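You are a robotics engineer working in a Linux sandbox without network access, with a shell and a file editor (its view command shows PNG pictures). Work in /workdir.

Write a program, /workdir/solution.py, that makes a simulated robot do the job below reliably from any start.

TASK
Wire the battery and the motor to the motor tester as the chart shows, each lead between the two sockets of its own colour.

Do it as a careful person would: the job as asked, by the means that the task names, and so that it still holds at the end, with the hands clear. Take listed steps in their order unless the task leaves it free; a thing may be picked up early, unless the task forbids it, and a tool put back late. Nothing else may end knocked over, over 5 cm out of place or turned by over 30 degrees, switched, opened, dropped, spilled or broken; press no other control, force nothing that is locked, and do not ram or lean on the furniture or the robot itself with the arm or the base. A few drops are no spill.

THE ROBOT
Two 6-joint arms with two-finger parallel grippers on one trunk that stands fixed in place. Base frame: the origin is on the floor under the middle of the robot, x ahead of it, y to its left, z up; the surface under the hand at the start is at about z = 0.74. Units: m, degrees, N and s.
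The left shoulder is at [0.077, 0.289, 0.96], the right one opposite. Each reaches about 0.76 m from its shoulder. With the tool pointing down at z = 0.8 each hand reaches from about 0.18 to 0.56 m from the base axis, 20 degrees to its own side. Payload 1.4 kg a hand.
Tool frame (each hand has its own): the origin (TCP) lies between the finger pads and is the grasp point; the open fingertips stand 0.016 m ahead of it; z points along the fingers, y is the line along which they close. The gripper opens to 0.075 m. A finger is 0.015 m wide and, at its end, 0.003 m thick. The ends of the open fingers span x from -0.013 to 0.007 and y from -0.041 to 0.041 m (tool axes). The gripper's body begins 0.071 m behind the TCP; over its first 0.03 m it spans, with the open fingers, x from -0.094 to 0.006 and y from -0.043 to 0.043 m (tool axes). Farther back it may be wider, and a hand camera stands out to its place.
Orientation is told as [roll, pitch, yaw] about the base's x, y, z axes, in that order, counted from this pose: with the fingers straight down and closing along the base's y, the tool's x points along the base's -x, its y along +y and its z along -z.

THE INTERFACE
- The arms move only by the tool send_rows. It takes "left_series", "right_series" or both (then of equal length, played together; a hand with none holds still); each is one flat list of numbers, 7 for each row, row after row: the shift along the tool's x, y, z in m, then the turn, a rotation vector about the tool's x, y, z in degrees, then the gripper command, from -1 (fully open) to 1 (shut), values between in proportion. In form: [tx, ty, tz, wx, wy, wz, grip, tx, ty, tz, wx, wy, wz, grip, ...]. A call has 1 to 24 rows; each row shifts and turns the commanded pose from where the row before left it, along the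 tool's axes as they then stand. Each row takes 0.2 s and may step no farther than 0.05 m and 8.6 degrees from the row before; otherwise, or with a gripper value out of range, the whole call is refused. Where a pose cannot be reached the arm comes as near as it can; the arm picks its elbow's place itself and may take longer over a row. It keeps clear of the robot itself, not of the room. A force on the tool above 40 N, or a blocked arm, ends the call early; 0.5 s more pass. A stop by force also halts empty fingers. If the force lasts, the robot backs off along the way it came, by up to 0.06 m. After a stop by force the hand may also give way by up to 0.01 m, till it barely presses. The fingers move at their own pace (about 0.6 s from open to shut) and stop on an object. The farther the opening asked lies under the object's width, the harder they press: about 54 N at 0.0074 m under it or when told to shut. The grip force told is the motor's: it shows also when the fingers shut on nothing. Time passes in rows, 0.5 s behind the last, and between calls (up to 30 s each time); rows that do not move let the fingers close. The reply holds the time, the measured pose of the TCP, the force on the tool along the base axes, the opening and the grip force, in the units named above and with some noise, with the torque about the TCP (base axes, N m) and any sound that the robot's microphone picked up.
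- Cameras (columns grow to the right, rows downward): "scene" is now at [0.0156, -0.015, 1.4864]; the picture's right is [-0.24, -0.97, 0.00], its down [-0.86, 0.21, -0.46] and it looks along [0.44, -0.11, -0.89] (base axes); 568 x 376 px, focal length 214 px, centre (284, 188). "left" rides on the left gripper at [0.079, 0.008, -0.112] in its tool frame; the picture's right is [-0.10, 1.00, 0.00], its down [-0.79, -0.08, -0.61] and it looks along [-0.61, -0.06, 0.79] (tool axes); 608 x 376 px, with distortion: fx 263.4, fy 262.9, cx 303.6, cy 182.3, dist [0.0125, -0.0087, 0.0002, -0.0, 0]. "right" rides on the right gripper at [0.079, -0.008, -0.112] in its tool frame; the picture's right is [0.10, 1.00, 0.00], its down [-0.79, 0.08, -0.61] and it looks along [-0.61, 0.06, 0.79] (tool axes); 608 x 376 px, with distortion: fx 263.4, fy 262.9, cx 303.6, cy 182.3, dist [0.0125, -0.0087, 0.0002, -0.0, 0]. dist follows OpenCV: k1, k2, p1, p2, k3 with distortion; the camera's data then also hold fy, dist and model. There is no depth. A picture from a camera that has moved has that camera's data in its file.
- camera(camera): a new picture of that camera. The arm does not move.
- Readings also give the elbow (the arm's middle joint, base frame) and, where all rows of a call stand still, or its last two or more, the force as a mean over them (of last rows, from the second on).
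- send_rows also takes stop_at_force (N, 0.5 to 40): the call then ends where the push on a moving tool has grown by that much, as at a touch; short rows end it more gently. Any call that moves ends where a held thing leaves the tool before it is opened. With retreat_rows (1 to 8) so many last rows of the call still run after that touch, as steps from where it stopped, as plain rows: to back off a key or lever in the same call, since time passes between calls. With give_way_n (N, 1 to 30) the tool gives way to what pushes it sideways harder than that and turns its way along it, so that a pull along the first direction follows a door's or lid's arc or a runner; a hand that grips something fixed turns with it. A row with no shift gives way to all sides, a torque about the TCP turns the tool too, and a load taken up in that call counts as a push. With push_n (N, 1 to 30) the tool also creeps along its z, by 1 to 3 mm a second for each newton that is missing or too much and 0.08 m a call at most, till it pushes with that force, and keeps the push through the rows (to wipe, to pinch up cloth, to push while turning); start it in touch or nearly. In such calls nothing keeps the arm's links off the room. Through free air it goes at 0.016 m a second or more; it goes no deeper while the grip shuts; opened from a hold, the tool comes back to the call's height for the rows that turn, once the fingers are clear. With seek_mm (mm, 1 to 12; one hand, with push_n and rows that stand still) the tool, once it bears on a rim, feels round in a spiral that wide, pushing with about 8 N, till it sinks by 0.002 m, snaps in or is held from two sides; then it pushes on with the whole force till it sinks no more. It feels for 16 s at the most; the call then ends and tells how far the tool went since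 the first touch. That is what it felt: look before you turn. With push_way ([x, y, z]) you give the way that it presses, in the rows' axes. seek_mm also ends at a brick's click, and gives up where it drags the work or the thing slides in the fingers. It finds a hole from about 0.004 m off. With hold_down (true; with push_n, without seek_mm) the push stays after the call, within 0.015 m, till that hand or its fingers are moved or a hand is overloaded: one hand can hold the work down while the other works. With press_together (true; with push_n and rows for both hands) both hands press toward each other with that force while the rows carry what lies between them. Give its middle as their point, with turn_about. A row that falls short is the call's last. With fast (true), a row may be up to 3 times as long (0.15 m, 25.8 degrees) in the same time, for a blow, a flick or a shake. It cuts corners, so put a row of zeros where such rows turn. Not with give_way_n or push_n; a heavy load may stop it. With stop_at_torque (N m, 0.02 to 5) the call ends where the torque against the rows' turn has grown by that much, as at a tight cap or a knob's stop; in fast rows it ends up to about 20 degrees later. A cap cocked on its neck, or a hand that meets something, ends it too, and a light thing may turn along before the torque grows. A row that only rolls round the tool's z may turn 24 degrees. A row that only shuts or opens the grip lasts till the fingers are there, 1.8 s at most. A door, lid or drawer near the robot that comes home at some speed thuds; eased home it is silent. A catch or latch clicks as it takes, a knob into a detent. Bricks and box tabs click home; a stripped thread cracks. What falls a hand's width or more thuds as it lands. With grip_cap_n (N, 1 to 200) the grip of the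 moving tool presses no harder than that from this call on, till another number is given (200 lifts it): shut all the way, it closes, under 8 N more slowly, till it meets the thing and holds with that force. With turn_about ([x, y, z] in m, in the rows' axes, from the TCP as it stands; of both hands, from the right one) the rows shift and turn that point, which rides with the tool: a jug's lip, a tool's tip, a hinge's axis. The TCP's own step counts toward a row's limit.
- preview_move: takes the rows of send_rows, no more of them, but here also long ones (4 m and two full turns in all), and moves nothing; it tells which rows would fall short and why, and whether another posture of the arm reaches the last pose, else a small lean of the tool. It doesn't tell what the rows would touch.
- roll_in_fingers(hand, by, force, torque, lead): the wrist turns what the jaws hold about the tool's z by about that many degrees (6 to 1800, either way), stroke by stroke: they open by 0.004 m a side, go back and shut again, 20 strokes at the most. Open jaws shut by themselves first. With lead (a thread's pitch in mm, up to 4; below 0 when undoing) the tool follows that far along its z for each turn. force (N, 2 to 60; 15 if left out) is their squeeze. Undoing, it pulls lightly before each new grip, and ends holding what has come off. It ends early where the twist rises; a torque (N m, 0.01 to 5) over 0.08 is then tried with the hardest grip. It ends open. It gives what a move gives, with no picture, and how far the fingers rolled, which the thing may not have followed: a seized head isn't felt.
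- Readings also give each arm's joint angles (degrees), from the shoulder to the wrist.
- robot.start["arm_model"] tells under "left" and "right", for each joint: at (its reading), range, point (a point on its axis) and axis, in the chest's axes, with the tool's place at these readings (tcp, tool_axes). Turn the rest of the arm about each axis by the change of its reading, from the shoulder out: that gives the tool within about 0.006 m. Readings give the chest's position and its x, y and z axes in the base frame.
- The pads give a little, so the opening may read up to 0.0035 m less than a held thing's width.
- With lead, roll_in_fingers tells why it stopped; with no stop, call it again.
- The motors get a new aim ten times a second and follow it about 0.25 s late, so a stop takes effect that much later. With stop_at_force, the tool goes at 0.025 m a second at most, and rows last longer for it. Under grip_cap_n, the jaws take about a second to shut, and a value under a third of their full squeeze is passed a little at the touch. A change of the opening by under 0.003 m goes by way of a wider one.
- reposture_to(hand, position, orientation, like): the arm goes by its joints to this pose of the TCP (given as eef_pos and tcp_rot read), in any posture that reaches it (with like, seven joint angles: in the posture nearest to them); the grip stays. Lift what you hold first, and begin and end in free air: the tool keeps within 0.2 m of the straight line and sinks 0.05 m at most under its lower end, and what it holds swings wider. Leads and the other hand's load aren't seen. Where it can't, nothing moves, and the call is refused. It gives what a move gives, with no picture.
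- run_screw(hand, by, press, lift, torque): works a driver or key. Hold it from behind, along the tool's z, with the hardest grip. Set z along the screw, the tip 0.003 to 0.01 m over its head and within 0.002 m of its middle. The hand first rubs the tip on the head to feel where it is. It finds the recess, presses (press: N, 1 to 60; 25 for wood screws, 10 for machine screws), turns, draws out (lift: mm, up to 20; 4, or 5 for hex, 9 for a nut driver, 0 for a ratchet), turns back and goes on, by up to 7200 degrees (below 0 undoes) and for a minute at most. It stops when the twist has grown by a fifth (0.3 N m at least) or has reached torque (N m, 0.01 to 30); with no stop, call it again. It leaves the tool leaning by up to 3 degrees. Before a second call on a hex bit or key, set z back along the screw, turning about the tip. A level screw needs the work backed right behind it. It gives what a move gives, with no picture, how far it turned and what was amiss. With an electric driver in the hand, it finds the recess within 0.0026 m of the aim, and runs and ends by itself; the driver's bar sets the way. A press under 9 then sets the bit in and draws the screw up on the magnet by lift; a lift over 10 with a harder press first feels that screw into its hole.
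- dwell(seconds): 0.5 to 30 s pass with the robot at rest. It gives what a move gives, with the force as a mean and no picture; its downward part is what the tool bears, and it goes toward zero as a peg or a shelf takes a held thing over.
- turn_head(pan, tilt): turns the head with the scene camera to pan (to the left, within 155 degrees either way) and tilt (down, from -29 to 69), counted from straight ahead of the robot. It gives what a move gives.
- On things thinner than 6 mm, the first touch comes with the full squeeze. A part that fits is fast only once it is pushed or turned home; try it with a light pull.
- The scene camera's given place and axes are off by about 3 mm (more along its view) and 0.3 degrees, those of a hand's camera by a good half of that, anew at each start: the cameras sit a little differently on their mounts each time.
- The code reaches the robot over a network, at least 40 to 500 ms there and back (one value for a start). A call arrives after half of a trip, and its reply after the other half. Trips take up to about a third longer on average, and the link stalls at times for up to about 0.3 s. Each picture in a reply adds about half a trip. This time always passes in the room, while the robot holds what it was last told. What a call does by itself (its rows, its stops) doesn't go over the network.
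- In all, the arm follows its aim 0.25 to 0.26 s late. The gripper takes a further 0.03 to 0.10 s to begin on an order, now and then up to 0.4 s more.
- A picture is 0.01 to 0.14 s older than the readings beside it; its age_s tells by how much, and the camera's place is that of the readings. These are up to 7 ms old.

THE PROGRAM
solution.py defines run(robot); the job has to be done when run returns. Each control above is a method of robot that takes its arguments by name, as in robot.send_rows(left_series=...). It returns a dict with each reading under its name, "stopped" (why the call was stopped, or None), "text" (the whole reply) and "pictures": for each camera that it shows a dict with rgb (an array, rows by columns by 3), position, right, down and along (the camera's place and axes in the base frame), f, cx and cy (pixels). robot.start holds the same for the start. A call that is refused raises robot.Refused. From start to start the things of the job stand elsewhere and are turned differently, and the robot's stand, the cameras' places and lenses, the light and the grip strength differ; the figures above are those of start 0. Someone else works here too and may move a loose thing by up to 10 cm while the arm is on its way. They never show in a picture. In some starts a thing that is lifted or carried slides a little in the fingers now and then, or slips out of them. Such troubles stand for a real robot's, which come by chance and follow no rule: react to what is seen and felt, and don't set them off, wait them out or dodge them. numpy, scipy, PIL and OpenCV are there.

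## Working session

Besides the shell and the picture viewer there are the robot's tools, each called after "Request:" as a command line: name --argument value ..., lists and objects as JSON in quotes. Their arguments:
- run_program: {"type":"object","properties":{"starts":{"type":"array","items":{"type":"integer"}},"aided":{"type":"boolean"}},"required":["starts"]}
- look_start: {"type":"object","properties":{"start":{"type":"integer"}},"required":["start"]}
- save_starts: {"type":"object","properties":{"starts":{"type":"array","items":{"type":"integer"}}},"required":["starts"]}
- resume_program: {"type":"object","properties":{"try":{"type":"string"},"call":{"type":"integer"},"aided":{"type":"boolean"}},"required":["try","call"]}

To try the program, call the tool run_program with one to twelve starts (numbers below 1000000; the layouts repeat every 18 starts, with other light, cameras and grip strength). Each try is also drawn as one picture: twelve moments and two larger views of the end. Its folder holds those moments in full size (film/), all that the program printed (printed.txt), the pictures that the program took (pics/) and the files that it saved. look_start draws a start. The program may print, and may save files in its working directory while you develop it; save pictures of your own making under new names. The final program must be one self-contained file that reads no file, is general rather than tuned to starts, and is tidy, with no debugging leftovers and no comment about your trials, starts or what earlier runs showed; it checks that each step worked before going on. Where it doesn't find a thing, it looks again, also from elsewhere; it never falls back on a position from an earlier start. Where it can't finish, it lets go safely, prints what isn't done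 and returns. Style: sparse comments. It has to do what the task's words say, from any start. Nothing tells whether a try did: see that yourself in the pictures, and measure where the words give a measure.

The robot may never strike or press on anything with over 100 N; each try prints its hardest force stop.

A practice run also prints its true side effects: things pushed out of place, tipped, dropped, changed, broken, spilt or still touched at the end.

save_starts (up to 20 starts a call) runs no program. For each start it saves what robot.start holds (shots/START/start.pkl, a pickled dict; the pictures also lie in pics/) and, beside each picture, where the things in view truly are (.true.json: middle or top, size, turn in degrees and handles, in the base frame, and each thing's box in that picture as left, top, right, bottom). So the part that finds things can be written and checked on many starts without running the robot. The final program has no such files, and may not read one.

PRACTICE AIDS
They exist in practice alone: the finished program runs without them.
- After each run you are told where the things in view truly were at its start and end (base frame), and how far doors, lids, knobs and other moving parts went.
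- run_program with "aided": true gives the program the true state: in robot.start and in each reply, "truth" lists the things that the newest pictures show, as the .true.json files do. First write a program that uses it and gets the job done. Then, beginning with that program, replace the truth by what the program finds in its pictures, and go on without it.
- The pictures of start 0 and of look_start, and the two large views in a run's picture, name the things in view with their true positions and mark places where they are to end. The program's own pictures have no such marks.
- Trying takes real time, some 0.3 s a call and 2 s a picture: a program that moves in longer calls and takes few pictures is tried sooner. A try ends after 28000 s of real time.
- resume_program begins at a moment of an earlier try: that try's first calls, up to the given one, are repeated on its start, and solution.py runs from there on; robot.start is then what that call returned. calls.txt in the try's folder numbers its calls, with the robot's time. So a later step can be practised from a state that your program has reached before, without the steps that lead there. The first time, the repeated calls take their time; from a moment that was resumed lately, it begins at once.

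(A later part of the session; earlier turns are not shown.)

```bash
cd /workdir && cat src/e_job.py
```

```text
Plan = namedtuple('Plan', 'cost arm plug lean backward device spot')
LEANS = rad([20, 26, 32])
RELAY_LEANS = rad([20, 8, 30, -4])
LOOKOUTS = ((0.34, 0.06, 0.91, 28), (0.40, 0.16, 0.86, 32), (0.30, -0.04, 0.88, 30), (0.46, 0.08, 0.9, 24))
HOVER = 0.045
CARRY_LEVEL = TABLE + 0.062
HOME = PIN - 0.001  # a pin seen less deep than this is pushed again
SNAG = 9
PAD_GIVE = rad(0.15)  # a held plug tips by so much for each newton of push


def grip_pose(plug, lean, height=0.0, at=GRIP_AT, backward=False):
    """The hand astride a plug, its fingertips beside the point at, that high over the table."""
    tilt = plug[4] * ramp(plug[4], rad(4), rad(10))
    hand = hand_pose(np.zeros(3), plug[3] + np.pi * backward, lean + (tilt if backward else -tilt))
    at = at + (lean - LEANS[0]) * 0.01
    tip = plug_pose(plug).along(REAR + FRONT - at if backward else at).p
    return hand.shifted(np.r_[tip[:2] - hand(FINGERTIP)[0, :2], height - tip_height(hand)])


def tip_height(hand):
    return hand(FINGERTIP)[:, 2].min() - TABLE


def flat_distance(a, b):
    return np.linalg.norm(a[:2] - b[:2])


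class Planner:
    """Chooses which plug goes next, by which hand and where."""

    def __init__(self, scene, arms):
        self.scene, self.arms = scene, arms
        self.active = None
        self.troubles = []
        self.setbacks = Counter()
        self.dead_ends = Counter()
        self.overviews = []

    def ease(self, arm, plug, lean, backward=False):
        """The joint margin for gripping a lying plug; below zero where that cannot be done."""
        low, high = (grip_pose(plug, lean, height, backward=backward) for height in (0, HOVER))
        return -1 if self.scene.bumps(low) else min(arm.margin(low), arm.margin(high))

    def socket_ease(self, arm, socket, lean):
        return arm.margin(grip_pose(plug_values(self.scene.seated(*socket)), lean, SOCKET_Z - PLUG_Z)) - 5

    def hand_for(self, socket):
        """The arm and the lean that reach a plug in this socket best."""
        def merit(arm, lean):
            return min(25, self.socket_ease(arm, socket, lean)) - 30 * lean + (arm is self.active)

        return max(product(self.arms, LEANS), key=lambda way: merit(*way))

    def trouble(self, values):
        return sum(flat_distance(values, place) < 0.012 for place in self.troubles)

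    def covered(self, point):
        """How surely a finished lead hangs over that point."""
        return max([self.scene.exposure(point, c) for c in COLOURS if not self.scene.empty(c)], default=0)

    def crowding(self, spot):
        return max(view.clutter(view.camera(self.scene.belief), finger_room(spot, GRIP_AT)) for view in self.overviews)

    def direct_plans(self, plug):
        for arm in self.arms:
            for lean in LEANS:
                ease = self.ease(arm, plug.values, lean)
                for device in self.scene.empty(plug.colour) if ease > 3 else []:
                    margin = min(ease, self.socket_ease(arm, (device, plug.colour), lean))
                    if margin > 3:
                        cost = 5 * (lean - LEANS[0]) + max(0, 15 - margin) / 10 + 0.2 * (arm is not self.active)
                        yield Plan(cost, arm, plug, lean, False, device, None)

    def free_spots(self, colour, moved=None):
        """Places to lay a plug of this lead down, best first, as (cost, plug values)."""
        scene, bench, spots = self.scene, self.scene.bench(), []
        twins = [plug.values for plug in scene.loose[colour] if plug is not moved]
        for ahead, left, yaw in product((-0.09, -0.12, -0.15, -0.18), np.arange(-0.264, 0.27, 0.024),
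                                        rad([0, 35, -35, 70, -70])):
            spot = np.r_[bench([ahead, left, 0])[:2], PLUG_Z, yaw, 0]
            rear = plug_pose(spot).along(BOOT).p
            ways = [flat_distance(rear, scene.socket(device, colour).along(-0.04).p)
                    for device in scene.empty(colour) + scene.full(colour)]
            if rear[0] > 0.27 and (ways[1] < 0.19 or not scene.full(colour)):
                cost = 8 * ways[0] + abs(yaw) + 10 * self.crowding(spot) + self.covered(spot[:3]) + self.trouble(spot)
                spots.append((cost + sum(2 * ramp(abs(spot[1] - twin[1]), 0.05, 0.03) for twin in twins), spot))
        return sorted(spots, key=lambda s: s[0])

    def open_place(self, socket):
        """Where the far plug of a lead from this socket would lie most freely."""
        def cost(p):
            crowding = self.crowding(np.r_[p[:2], PLUG_Z, 0, 0])
            outside = 40 * max(0, 0.31 - p[0]) + 20 * max(0, -0.26 - self.scene.bench().inv()(p)[1])
            return 3 * self.covered(p) + 5 * crowding + 2 * self.trouble(p) - 5 * abs(p[1] - socket.p[1]) + outside

        grid = product((-0.11, -0.14, -0.17, -0.19), np.arange(-0.16, 0.17, 0.02))
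        return min((socket([ahead, left, 0]) for ahead, left in grid if np.hypot(ahead + 0.04, left) < 0.17), key=cost)

    def relay_plan(self, plug):
        """A way to lay a plug down where it can be taken up again for its socket."""
        grips = [(arm, lean, backward) for backward, lean, arm in product((False, True), RELAY_LEANS, self.arms)
                 if self.ease(arm, plug.values, lean, backward) > 2]
        halfway = None
        for cost, spot in self.free_spots(plug.colour, plug) if grips else []:
            for arm, lean, backward in grips:
                if self.ease(arm, spot, lean, backward) > 4:
                    plan = Plan(cost, arm, plug, lean, backward, None, spot)
                    if any(p.cost < 1.5 for p in self.direct_plans(plug._replace(values=spot))):
                        return plan
                    halfway = halfway or plan
                    break
        return halfway

    def order_costs(self, colours):
        """For each lead, how many more loose plugs end under finished leads or are dragged along if it goes first."""
        scene, harm = self.scene, {}
        for a, b in product(colours, colours):
            harm[a, b] = sum(scene.exposure(plug.values[:3], a) for plug in scene.loose[b])
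            if (b, a) in scene.layers:
                ways = [abs(plug.values[1] - scene.socket(device, a).p[1])
                        for plug in scene.loose[a] for device in scene.empty(a)]
                harm[a, b] += 3 * ramp(np.mean(ways or [0.15]), 0.05, 0.18)
        costs = dict.fromkeys(colours, np.inf)
        for order in permutations(colours):
            costs[order[0]] = min(costs[order[0]], sum(harm[pair] for pair in combinations(order, 2)))
        return {colour: cost - min(costs.values()) for colour, cost in costs.items()}

    def twin_cost(self, plug, socket):
        """Carrying a plug drags the lead's other plug along, which should stay easy to take."""
        goal = self.scene.seated(*socket).p
        for twin in self.scene.loose[plug.colour]:
            if twin is not plug:
                way, aside = goal - plug.values[:3], (twin.values - plug.values)[1]
                end = twin.values[:3] + way * [0.1 + 0.4 * ramp(abs(way[1]), 0.06, 0.01), 0.15, 0]
                end = goal + (end - goal) * min(1, 0.19 / flat_distance(end, goal))
                return (2.5 * self.scene.overhang(end, self.scene.filled | {socket}) + self.covered(end)
                        + 0.8 * ramp(np.sign(aside) * way[1], 0, 0.04))
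        return 0

    def choose(self, colours):
        """The next plan, or the colour of a lead that must first be found or freed."""
        scene, options = self.scene, []
        for colour, order in self.order_costs(colours).items():
            base = 1.5 * order - 4 * bool(scene.full(colour)) + 0.5 * self.setbacks[colour]
            options.append((base + 5.5 + 2 * self.dead_ends[colour], colour))
            for plug in scene.loose[colour]:
                cost = base + 8 * plug.crowding + 5 * plug.cover + 3 * (1 - plug.quality)
                cost += 2 * self.trouble(plug.values)
                plans = list(self.direct_plans(plug))
                for plan in plans:
                    socket = plan.device, colour
                    way = flat_distance(scene.socket(*socket).p, plug.values)
                    options.append((cost + plan.cost + self.twin_cost(plug, socket) + 3 * way, plan))
                if not plans:
                    options.append((cost + 2.5, plug))
        for _, option in sorted(options, key=lambda o: o[0]):
            option = self.relay_plan(option) if isinstance(option, Plug) else option
            if option:
                return option


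class Job:
    def __init__(self, robot):
        self.belief = Belief()
        self.scene = Scene(self.belief)
        self.sounds = Counter()
        self.arms = [Arm(robot, side, self.belief, self.sounds) for side in ('left', 'right')]
        self.planner = Planner(self.scene, self.arms)
        self.snapped = set()
        self.first_seen, self.last_seen = {}, {}
        self.searches, self.replugs = Counter(), Counter()

    # Looking round

    def park(self, arm):
        arm.travel(hand_pose([0.27, 0.33 * arm.sign, 0.96], 0, rad(10)))

    def use(self, arm):
        if self.planner.active is not arm:
            self.park(self.arms[arm is self.arms[0]])
            self.planner.active = arm

    def arm_near(self, point):
        active = self.planner.active
        return active if active.sign * point[1] > -0.06 else self.arms[active is self.arms[0]]

    def look_down(self, arm, point, yaw=0.0, level=0.9, width=OPENING):
        """Looks down on the table round a point, from as near as the arm gets."""
        self.use(arm)
        shoulder = arm.chain.points[1, :2]
        way = point[:2] - 0.03 * np.array([np.cos(yaw), np.sin(yaw)]) - shoulder
        way *= np.clip(np.linalg.norm(way), 0.2, 0.44) / np.linalg.norm(way)
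        x, y = shoulder + way
        arm.travel(hand_pose([max(x, 0.25), y, level], yaw, rad(np.interp(x, (0.26, 0.33), (-8, 8)))), width)
        return self.scene.look(arm)

    def overview(self, arm, point, yaw=0.0, level=0.9):
        scene, view = self.scene, self.look_down(arm, point, yaw, level)
        scene.scan(view, scene.unfinished())
        scene.layers |= view.crossings(view.camera(self.belief), scene.unfinished(), scene.bench().p[0] - 0.02)
        self.planner.overviews = self.planner.overviews[-1:] + [view]
        self.last_seen.update({colour: plugs[0].values[:3] for colour, plugs in scene.loose.items() if plugs})
        return view

    def calibrate(self, arm):
        for x, y in ((0.29, 0.11), (0.27, 0.2), (0.31, 0.03)):
            arm.travel(hand_pose([x, y * arm.sign, 0.845], 0, 0), FULL_OPEN)
            if arm.look().sight_fingers():
                break

    def survey(self):
        """Finds the three devices and the leads. True if the devices were found."""
        scene, fresh, done = self.scene, list(self.arms), []
        for x, y, z, lean in LOOKOUTS:
            for arm in sorted(set(self.arms) - set(done), key=lambda arm: (arm is not self.planner.active, arm.side)):
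                self.use(arm)
                if arm in fresh:
                    self.calibrate(fresh.pop(0))
                arm.travel(hand_pose([x, y * arm.sign, z], 0, rad(lean)))
                scene.spot_devices(scene.look(arm, 45))
                if all(device in self.belief for device in PANELS):
                    point = scene.bench()([-0.11, 0.12 * arm.sign, 0])
                    if point[0] > 0.33:
                        self.overview(arm, np.array([0.28, point[1]]), level=0.91)
                    self.overview(arm, point, level=0.92)
                    done.append(arm)
        self.first_seen = dict(scene.loose)
        return bool(done)

    def unlatched(self):
        """How many plugs are in sockets without having snapped in, going by the sounds."""
        return len(self.scene.filled) - self.sounds['snap'] + self.sounds['pop']

    def depths(self, sockets):
        """How deep the pins are in these sockets, 0 for a plug that is gone. A doubtful one is seen twice."""
        scene, seen = self.scene, {socket: [] for socket in sockets}
        for socket, (ahead, left, yaw) in product(sockets, ((0.01, 0, 0), (-0.02, 0.03, -20), (-0.02, -0.03, 20))):
            if len(seen[socket]) < 2 and max(seen[socket], default=0) < HOME + 0.0004:
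                point = scene.socket(*socket)([ahead, left, 0])
                view = self.look_down(self.arm_near(point), point, rad(yaw), 0.875, FULL_OPEN)
                for other in sockets:
                    if flat_distance(scene.socket(*other).p, point) < 0.1:
                        depth = scene.depth_seen(view, *other)
                        seen[other] += [] if depth is None else [depth]
        return {socket: np.mean([d for d in depths if d] or [0]) for socket, depths in seen.items() if depths}

    def inspect(self, sockets):
        """Looks whether these sockets hold their plugs. Those that are not fast are pushed home or taken out."""
        scene, depths = self.scene, self.depths(sockets)
        for socket, depth in depths.items():
            if depth == 0:
                self.strike(socket)
            else:
                scene.filled.add(socket)
        for socket in sorted(scene.filled & set(sockets), key=lambda s: (s in self.snapped, depths.get(s, HOME), s)):
            depth = depths.get(socket, PIN)
            if self.unlatched() > 0 or depth < HOME:
                arm, lean = self.straddle(socket, depth)
                self.push_again(arm, lean, socket, depth)
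                blocked = self.unlatched() > 0 and socket not in self.snapped and self.replugs[socket] < 3
                if blocked and self.holds(arm) and self.unplug(arm, socket):
                    self.replugs[socket] += 1
                    self.put_aside(arm, socket[1], scene.socket(*socket).along(-0.15).p)
                    self.look_for_rest(arm, socket[1])
                else:
                    self.let_go(arm)

    def strike(self, socket):
        """Notes that this socket is empty."""
        if socket in self.scene.filled:
            self.last_seen[socket[1]] = self.scene.socket(*socket).along(-0.07).p
        self.scene.filled.discard(socket)
        self.snapped.discard(socket)

    # Picking up

    def follow(self, view, colour, guess=None):
        """Refines the place of the plug under the hand. False if it is not there."""
        if guess is not None:
            self.belief.put('plug', guess, [0.01, 0.01, 0.002, 0.2, 0.04 + 0.15 * abs(guess[4])])
        fit, quality = view.fit_plug(self.belief, [view.arm.side, 'plug'], lying, colour, (5, 3, 2), on_table)
        if quality > 0.45:
            self.belief.accept(fit)
        return quality > 0.45

    def touch_table(self, arm, pose):
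        """Lowers the fingertips till they touch. Gives how far over the expected table that was."""
        arm.nudge((pose.shifted(UP * 0.012), 0.002))
        for force in (4, 6):
            arm.go((pose.shifted(UP * -0.005), 0.002), stop_at_force=force)
< truncated lines 294-426 >
...ench().inv()(self.held(arm).p)[0]
            if ahead > -0.06:
                self.bring(arm, self.held(arm).shifted(-self.scene.bench().R[:, 0] * min(0.03, ahead + 0.06)), 0.012)
            spots = sorted(self.planner.free_spots(colour), key=lambda s: s[0] + 20 * flat_distance(s[1], near))
            poses = (plug_pose(spot) for _, spot in spots)
            spot = next((pose for pose in poses if arm.margin(pose @ in_hand(self.belief).inv()) > 4), self.held(arm))
            if self.bring(arm, self.held(arm).raised(CARRY_LEVEL)) and self.bring(arm, spot.raised(CARRY_LEVEL)):
                return self.lay_down(arm, spot)
        if self.holds(arm):
            return self.lay_down(arm, self.held(arm))
        self.let_go(arm)

    def let_go(self, arm):
        """The fingers open wide only above the neighbours, so that a wedged plug drops out."""
        arm.move_fingers(OPENING)
        hand = arm.pose()
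        arm.go((hand.shifted(-0.018 * hand.R[:, 2]), 0.005))
        arm.move_fingers(0.042)

    # Plugging in

    def push(self, arm, socket, depth, force, tilt=0.0, step=0.005):
        """Presses the pin toward this depth, the hand kept in line with the hole. Gives the depth reached."""
        plug = (socket @ Pose(np.zeros(3), axes(0, tilt - PAD_GIVE * force))).along(depth - TIP)
        hand, push = plug @ in_hand(self.belief).inv(), force * socket.R[:, 0]
        arm.press(hand, np.r_[push, np.cross(plug.p - hand.p, push)], step)
        return self.pin_tip(arm, socket)[0] - 0.0004 * force

    def pin_tip(self, arm, socket):
        return socket.inv()(self.held(arm).along(TIP).p)

    def push_home(self, arm, name, socket):
        """Pushes in several ways until the plug snaps in, then to the very end, and eases off. Gives the depth."""
        snaps = self.sounds['snap']
        for force, tilt in ((13, 0), (15, -2.5), (17, 0.5), (3, 0), (16, -1.5)):
            depth = self.push(arm, socket, PIN, force, rad(tilt))
            if self.sounds['snap'] > snaps:
                self.push(arm, socket, PIN, 16, rad(-1))
                depth = PIN
                break
            if depth < 0.003 or not self.holds(arm):
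                break
        depth = self.push(arm, socket, np.clip(depth, 0, PIN), 0, step=0.008)
        if self.sounds['snap'] > snaps:
            self.snapped.add(name)
        return depth

    def astride_socket(self, name, lean, depth, height=0.0):
        plug = plug_values(self.scene.socket(*name).along(depth - TIP))
        return grip_pose(plug, lean, SOCKET_Z - PLUG_Z + height, GRIP_AT - 0.002)

    def straddle(self, name, depth):
        """Brings open fingers round a plug in its socket. Gives the arm and its lean."""
        arm, lean = self.planner.hand_for(name)
        self.use(arm)
        arm.travel(self.astride_socket(name, lean, depth, 0.025))
        self.scene.look(arm)
        arm.nudge((self.astride_socket(name, lean, depth, 0.004), 0.003), stop_at_force=10)
        return arm, lean

    def grip_in_socket(self, arm, lean, name, depth):
        self.scene.look(arm)
        arm.nudge((self.astride_socket(name, lean, depth), 0.002))
        held = plug_values(Pose(np.zeros(3), DOWN) @ arm.pose().inv() @ self.scene.socket(*name).along(depth - TIP))
        self.belief.put('held', held * [1, 0, 1, 0, 1], [0.0012, 0.0004, 0.0008, 0.015, 0.025])
        return self.close_on(arm)

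    def push_again(self, arm, lean, name, depth):
        """A plug that is let go lines up with its hole, so it goes home more easily from a new grip."""
        for _ in range(2):
            arm.move_fingers(OPENING)
            if self.grip_in_socket(arm, lean, name, min(depth, 0.012)):
                self.push_home(arm, name, self.scene.socket(*name))
            elif arm.width < 0.007:
                return self.strike(name)
            if name in self.snapped:
                return
            depth = PIN

    def plug_in(self, arm, name):
        """With the plug held over the place before its socket. True if it ends in the socket."""
        def socket(aside=(0, 0)):
            pose = self.scene.socket(*name)
            return Pose(pose(np.r_[0, aside]), pose.R)

        def hand_at(depth, aside=(0, 0)):
            return socket(aside).along(depth - TIP) @ in_hand(self.belief).inv()

        for attempt, aside in enumerate(1e-3 * np.array([[0, 0], [0, 0], [0, -3], [0, 3], [3, 0], [-3, 0]])):
            before = socket((0, -0.004)).along(-0.028 - 0.01 * (attempt % 3) - TIP)
            if not self.bring(arm, before, 0.005) or self.watch(arm, name[1]) < 0.35:
                return False
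            if name[0] not in self.scene.located:
                continue
            lean = np.arcsin(hand_at(0).R[:, 2] @ socket().R[:, 0])
            if not rad(9) < lean < rad(42) or arm.margin(hand_at(PIN)) < 1 or self.scene.bumps(hand_at(0.0045)):
                return False
            for depth in (-0.007, -0.004, -0.004, -0.004, -0.004):
                arm.nudge((hand_at(depth, aside), 0.003))
                self.watch(arm, name[1], socket())
                tip = self.pin_tip(arm, socket(aside))
                if np.linalg.norm(tip[1:]) < 0.0015 and tip[0] > -0.01:
                    break
            arm.nudge((hand_at(-0.002, aside), 0.002))
            probes = (4, 9) if attempt else (4,)
            if any(self.push(arm, socket(aside), 0.007, force, step=0.002) > 0.0035 for force in probes):
                depth = self.push_home(arm, name, socket(aside / 2))
                if depth > 0.008 and self.holds(arm):
                    self.scene.filled.add(name)
                    if name not in self.snapped:
                        self.push_again(arm, np.clip(lean, rad(18), rad(32)), name, depth - 0.002)
                    return True
                self.snapped.discard(name)
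                self.push(arm, socket(), -0.002, -8 * (depth > 0.004))
            elif self.holds(arm):
                self.watch(arm, name[1], socket(), touching=True)
            arm.go((hand_at(-0.014), 0.004))
        return False

    def deliver(self, arm, name):
        if self.holds(arm) and self.plug_in(arm, name):
            self.let_go(arm)
            return True
        self.put_aside(arm, name[1], self.scene.socket(*name).along(-0.07).p)
        return False

    def carry_out(self, plan):
        arm, colour, scene, planner = plan.arm, plan.plug.colour, self.scene, self.planner
        name = plan.device, colour
        goal = scene.seated(*name).along(-0.045) if plan.device else plug_pose(plan.spot)
        planner.troubles.append(plan.plug.values)
        planner.setbacks[colour] += 1
        if not self.pick_up(plan):
            if arm.width < 0.03 and tip_height(arm.pose()) > 0.008:
                return
        elif self.was_dragged(plan.plug) and plan.device:
            self.bring(arm, self.held(arm).raised(CARRY_LEVEL))
            return self.hoist(arm, name)
        elif not self.carry(arm, goal):
            self.put_aside(arm, colour, plan.plug.values)
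        elif plan.device is None:
            planner.setbacks[colour] -= 1
            self.lay_down(arm, goal)
        elif self.deliver(arm, name):
            planner.troubles.pop()
            planner.setbacks[colour] = planner.dead_ends[colour] = 0
        self.look_for_rest(arm, colour)

    def was_dragged(self, plug):
        """A lead that has come a long way before it is first taken up is looped through another one."""
        places = self.first_seen.pop(plug.colour, [])
        return min([flat_distance(plug.values, first.values) for first in places], default=0) > 0.11

    def look_for_rest(self, arm, colour):
        if self.scene.unfinished():
            here = arm.pose().p[:2] - [0.07, 0]
            ends = [plug.values[:2] for plug in self.scene.loose[colour]] or [self.scene.bench().along(-0.1).p[:2]]
            way = np.mean(ends, 0) - here
            self.overview(arm, here + way * min(0.6, 0.15 / np.linalg.norm(way)))

    # Freeing covered plugs

    def recover(self, colour):
        """Looks for a lead's plugs from new places; where that does not help, draws the lead into the open."""
        scene, planner, bench = self.scene, self.planner, self.scene.bench()
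        planner.setbacks[colour] += 1
        self.searches[colour] += 1
        k = self.searches[colour]
        point = self.last_seen.get(colour, bench.along(-0.1).p)
        if scene.full(colour):
            point = (point + scene.socket(scene.full(colour)[0], colour).along(-0.12).p) / 2
        if k % 4 in (0, 3) or colour not in self.last_seen:
            point = bench([(-0.09, -0.17, -0.05)[k % 3], (0.1, -0.1, -0.26, 0.26, 0.0)[k % 5], 0])
        arm = self.arm_near(point)
        known = bool(scene.loose[colour])
        view = self.overview(arm, point, rad((0, -40, 25, -65)[k % 4]) * arm.sign, 0.875)
        if isinstance(planner.choose([colour]), Plan) or (k % 2 and not known):
            return
        if scene.full(colour):
            self.inspect([socket for socket in SOCKETS if socket[1] == colour])
            moved = len(scene.full(colour)) != 1 or self.draw_out((scene.full(colour)[0], colour))
        else:
            moved = self.tug(view, colour)
        planner.dead_ends[colour] += not moved

    def unplug(self, arm, name):
        """Pulls the gripped plug out of its socket. One that does not come is pushed home again."""
        socket = self.scene.socket(*name)
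        if not any(self.push(arm, socket, 0.004, force, step=0.004) < 0.002 for force in (-7, -10, -13)):
            self.push(arm, socket, PIN, 0)
            self.push_home(arm, name, socket)
            return False
        self.strike(name)
        arm.go((socket.along(-0.07) @ in_hand(self.belief).inv(), 0.008))
        return True

    def draw_out(self, name):
        """Frees a lead's loose plug by way of the one that is plugged in."""
        arm, lean = self.straddle(name, PIN)
        if self.grip_in_socket(arm, lean, name, PIN) and self.unplug(arm, name):
            self.hoist(arm, name)
            return True
        self.let_go(arm)
        return False

    def hoist(self, arm, name):
        """Lifts a whole lead clear by the held plug, and lays it out anew on the way to this socket."""
        socket = self.scene.socket(*name)
        spot = self.planner.open_place(socket)
        self.scene.loose[name[1]] = []
        self.planner.troubles += [spot + [x, y, 0] for x in (-0.03, 0, 0.03) for y in (-0.02, 0, 0.02)]
        side = np.sign(spot[1] - socket.p[1])
        stops = [(socket.along(-0.17).p, 0.08), (spot + [0.03, 0, 0], 0.33), (spot + [0.03, 0, 0], 0.27),
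                 (spot + [0.0, -0.08 * side, 0], 0.15), (socket.along(-0.07).p, CARRY_LEVEL - TABLE)]
        for point, height in stops:
            if self.holds(arm):
                self.bring(arm, Pose(np.r_[max(point[0], 0.32), point[1], TABLE + height], socket.R))
        self.deliver(arm, name)
        self.last_seen[name[1]] = spot
        self.overview(arm, spot)

    def tug(self, view, colour):
        """Pinches a loose lead's cable lightly at a free place and draws it aside. False if there is no such place."""
        scene, planner, bench = self.scene, self.planner, self.scene.bench()
        rears = [plug_pose(plug.values).along(-0.055).p for plug in scene.loose[colour]] or [bench.along(-0.15).p]

        def pieces(view):
            return view.cable_pieces(view.camera(self.belief), colour, bench.p[0] - 0.04)

        def astride(piece, height):
            return grip_pose(piece, lean, height, -0.004)

        def from_plugs(piece):
            return min(flat_distance(piece, rear) for rear in rears)

        def cost(piece, arm, lean):
            effort = 0.02 * abs(piece[3]) + 0.01 * (arm is not planner.active) - 0.05 * lean
            return from_plugs(piece) + effort + 0.05 * planner.trouble(piece)

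        for piece, arm, lean in sorted(product(pieces(view), self.arms, rad([10, -4, -14])), key=lambda o: cost(*o)):
            if min(arm.margin(astride(piece, height)) for height in (0, 0.03)) > 3 and not scene.bumps(astride(piece, 0)):
                break
        else:
            return False
        planner.troubles.append(piece)
        self.use(arm)
        arm.travel(astride(piece, 0.03))
        near = [p for p in pieces(scene.look(arm)) if flat_distance(p, piece) < 0.02 and abs(p[3] - piece[3]) < rad(35)
                and arm.margin(astride(p, 0)) > 0]
        piece = min(near, key=lambda p: flat_distance(p, piece), default=None)
        if piece is None or self.touch_table(arm, astride(piece, 0)) > 0.007:
            return False
        arm.move_fingers(0.0035)
        ends = [piece + np.r_[0.08 * np.cos(a), 0.08 * np.sin(a), 0, 0, 0] for a in rad(np.arange(60, 305, 15))]
        ends = [end for end in ends if 0.26 < end[0] < max(piece[0] + 0.025, bench.p[0] - 0.13)
                and arm.margin(astride(end, 0.012)) > 3]
        pinched = bool(ends) and arm.width < 0.006
        if pinched:
            end = min(ends, key=lambda end: planner.covered(end[:3]) + 5 * planner.crowding(end)
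                      - 20 * from_plugs(end) + 10 * end[0])
            arm.go((astride(piece, 0.012), 0.004), (astride(end, 0.012), 0.008), (astride(end, 0.004), 0.004),
                   stop_at_force=SNAG)
            scene.loose[colour] = []
            self.first_seen.pop(colour, None)
        self.let_go(arm)
        self.overview(arm, (piece[:2] + arm.pose().p[:2]) / 2 + [0.04, 0])
        return pinched

    # The whole job

    def work(self):
        scene = self.scene
        if not self.survey():
            return
        checked, doubts = False, 0
        for _ in range(120):
            if self.unlatched() > doubts or not (scene.unfinished() or checked):
                self.inspect([socket for socket in SOCKETS if socket in scene.filled])
                checked, doubts = True, self.unlatched()
            elif not scene.unfinished():
                return
            else:
                step = self.planner.choose(scene.unfinished())
                if isinstance(step, Plan):
                    self.carry_out(step)
                else:
                    self.recover(step)
                checked, doubts = False, min(doubts, self.unlatched())

    def finish(self):
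        for arm in self.arms:
            if arm.grip == 1:
                self.lay_down(arm, self.held(arm))
            self.park(arm)
        for device, colour in SOCKETS:
            if (device, colour) not in self.scene.filled:
                print(f'Not done: the {colour} lead is not plugged into the {device}.')
        if self.unlatched() > 0:
            print(f'Not sure: {self.unlatched()} of the plugs in the sockets did not snap in.')


def run(robot):
    job = Job(robot)
    try:
        job.work()
    except robot.Refused as refusal:
        print('Stopped, a move was refused:', refusal)
    job.finish()
```

```bash
cd /workdir && sed -n 286,432p src/e_job.py
```

```text
            self.belief.accept(fit)
        return quality > 0.45

    def touch_table(self, arm, pose):
        """Lowers the fingertips till they touch. Gives how far over the expected table that was."""
        arm.nudge((pose.shifted(UP * 0.012), 0.002))
        for force in (4, 6):
            arm.go((pose.shifted(UP * -0.005), 0.002), stop_at_force=force)
            miss = tip_height(arm.pose())
            if miss < 0.002:
                break
        if miss < 0.007:
            self.belief.loosen(arm.side, np.r_[np.full(6, abs(miss) * (abs(miss) > 0.003)), np.zeros(9)])
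            self.belief.accept(self.belief.solve([arm.side], lambda v: np.array([tip_height(arm.pose(v)) / 0.0008])))
        return miss

    def pick_up(self, plan):
        arm, colour, scene, belief = plan.arm, plan.plug.colour, self.scene, self.belief

        def astride(height, at):
            return grip_pose(belief['plug'], plan.lean, height, at, plan.backward)

        def crowding(at):
            turned = plug_values(lying(belief) @ Pose([REAR + FRONT, 0, 0], axes(np.pi)))
            room = finger_room(turned if plan.backward else belief['plug'], at)
            return view.clutter(view.camera(belief), room, belief['plug'])

        self.use(arm)
        arm.travel(grip_pose(plan.plug.values, plan.lean, HOVER, backward=plan.backward))
        view = scene.look(arm)
        scene.scan(view, [colour], 0.58)
        near = [p for p in scene.loose[colour] if flat_distance(p.values, plan.plug.values) < 0.02
                and abs(wrap(p.values[3] - plan.plug.values[3])) < rad(20)]
        plug = min(near, key=lambda p: flat_distance(p.values, plan.plug.values), default=None)
        if plug is None or not self.follow(view, colour, plug.values):
            return False
        landings = [at for at in LANDINGS if arm.margin(astride(0, at)) > 0 and not scene.bumps(astride(0, at))]
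        at = min(landings, key=lambda at: crowding(at) + 5 * abs(at - GRIP_AT), default=None)
        allowed = 0.08 + 0.07 * max(1, self.planner.trouble(plug.values))
        if at is None or crowding(at) > allowed:
            return False
        for attempt in range(3):
            arm.go((astride(0.018, at), 0.004))
            view = scene.look(arm)
            if not self.follow(view, colour, belief['plug'] if attempt else None) or crowding(at) > allowed + 0.06:
                return False
            miss = abs(self.touch_table(arm, astride(0, at)))
            if not 0.003 < miss < 0.007:
                break
        if miss > 0.003:
            return False
        held = plug_values(Pose(np.zeros(3), DOWN) @ arm.pose().inv() @ lying(belief))
        held[1], held[3] = 0, np.pi * plan.backward
        belief.put('held', held, [0.0012, 0.0004, 0.0008, 0.015, 0.025])
        if self.close_on(arm) and self.watch(arm, colour) > 0.35:
            scene.loose[colour] = [p for p in scene.loose[colour] if p is not plug]
            scene.layers = {pair for pair in scene.layers if colour not in pair}
            return True
        self.let_go(arm)
        return False

    def close_on(self, arm):
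        """Feels softly first, so that no cable gets the full squeeze. True if the width is a plug's."""
        arm.move_fingers(0, 8)
        if not 0.0103 < arm.width < 0.0133:
            return False
        arm.move_fingers(0)
        return self.holds(arm)

    @staticmethod
    def holds(arm):
        return 0.009 < arm.width < 0.0125

    def watch(self, arm, colour, socket=None, touching=False):
        """Measures the held plug anew and tells how well it fits. Before a socket's ring, only small shifts show."""
        belief, view = self.belief, self.scene.look(arm)
        camera, hand = view.camera(belief), view.hand(belief)
        view.holding = True
        if socket:
            view.hide(camera.pixels(socket(circle(RING + 0.001, 12))))

        def ends(pose):
            return camera.pixels(pose([[REAR, 0, 0], [TIP, 0, 0]]))

        before = hand @ in_hand(belief)
        best, moved = view.plug_edges(camera, before, colour, 2.5).quality(camera, before) + 0.15, 0
        loose = [0.002, 0.0003, 0.002, 0.02, 0.06]
        for slide, sink, tilt in ((0, 0, 0), (0, 4, 0), (0, -4, 0), (-10, 0, 0), (0, 0, 10), (0, 0, -10)):
            if socket or best > 0.95:
                break
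            belief.put('slid', belief['held'] + [slide * 1e-3, 0, -sink * 1e-3, 0, rad(tilt)], loose)
            fit, quality = view.fit_plug(belief, ['slid'], lambda v: hand @ in_hand(v, 'slid'), colour)
            if quality > max(best, 0.45):
                best, slid = quality + 0.05, fit.values['slid']
                moved = abs(ends(hand @ in_hand(fit.values, 'slid')) - ends(before)).max()
        if moved > 1.5:
            belief.put('held', slid, loose)
        elif touching:
            belief.loosen('held', [0.001, 0, 0.0007, 0, 0.01])

        def place(values):
            return view.hand(values) @ in_hand(values)

        def contact(values):
            return [socket.inv()(place(values).along(TIP).p)[0] / 0.0006] if touching else []

        fit, quality = view.fit_plug(belief, [arm.side, 'held'], place, colour, (2.5, 2), contact)
        if quality > 0.35:
            belief.accept(fit)
        return quality

    # Carrying

    def bring(self, arm, plug, step=0.02):
        """Takes the held plug to this pose. False if it slips out or is held back, as by a hooked lead."""
        goal, left = plug @ in_hand(self.belief).inv(), np.inf
        while not arm.cross_to(goal, step, stop_at_force=SNAG) and self.holds(arm):
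            before, left = left, np.dot(arm.pose().apart(goal), (1, 0.05))
            if left > before - 0.015:
                return False
        return self.holds(arm)

    def carry(self, arm, goal):
        """Draws the held plug out from under whatever lies on its pin and takes it over goal."""
        back = self.held(arm).along(-0.018).shifted(UP * 0.012)
        self.bring(arm, back, 0.006)
        return all(self.holds(arm) and self.bring(arm, pose.raised(CARRY_LEVEL)) for pose in (self.held(arm), goal))

    def held(self, arm):
        return arm.pose() @ in_hand(self.belief)

    def lay_down(self, arm, spot):
        hand = spot @ in_hand(self.belief).inv()
        arm.go((hand.shifted(UP * (0.014 - tip_height(hand))), 0.008), stop_at_force=SNAG)
        arm.go((hand.shifted(UP * (0.002 - tip_height(hand))), 0.003), stop_at_force=4)
        self.let_go(arm)

    def put_aside(self, arm, colour, near):
        """Lays the held plug down at a free place near that point, to be gripped afresh."""
        if self.holds(arm):
            ahead = self.scene.bench().inv()(self.held(arm).p)[0]
            if ahead > -0.06:
                self.bring(arm, self.held(arm).shifted(-self.scene.bench().R[:, 0] * min(0.03, ahead + 0.06)), 0.012)
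            spots = sorted(self.planner.free_spots(colour), key=lambda s: s[0] + 20 * flat_distance(s[1], near))
            poses = (plug_pose(spot) for _, spot in spots)
            spot = next((pose for pose in poses if arm.margin(pose @ in_hand(self.belief).inv()) > 4), self.held(arm))
            if self.bring(arm, self.held(arm).raised(CARRY_LEVEL)) and self.bring(arm, spot.raised(CARRY_LEVEL)):
```

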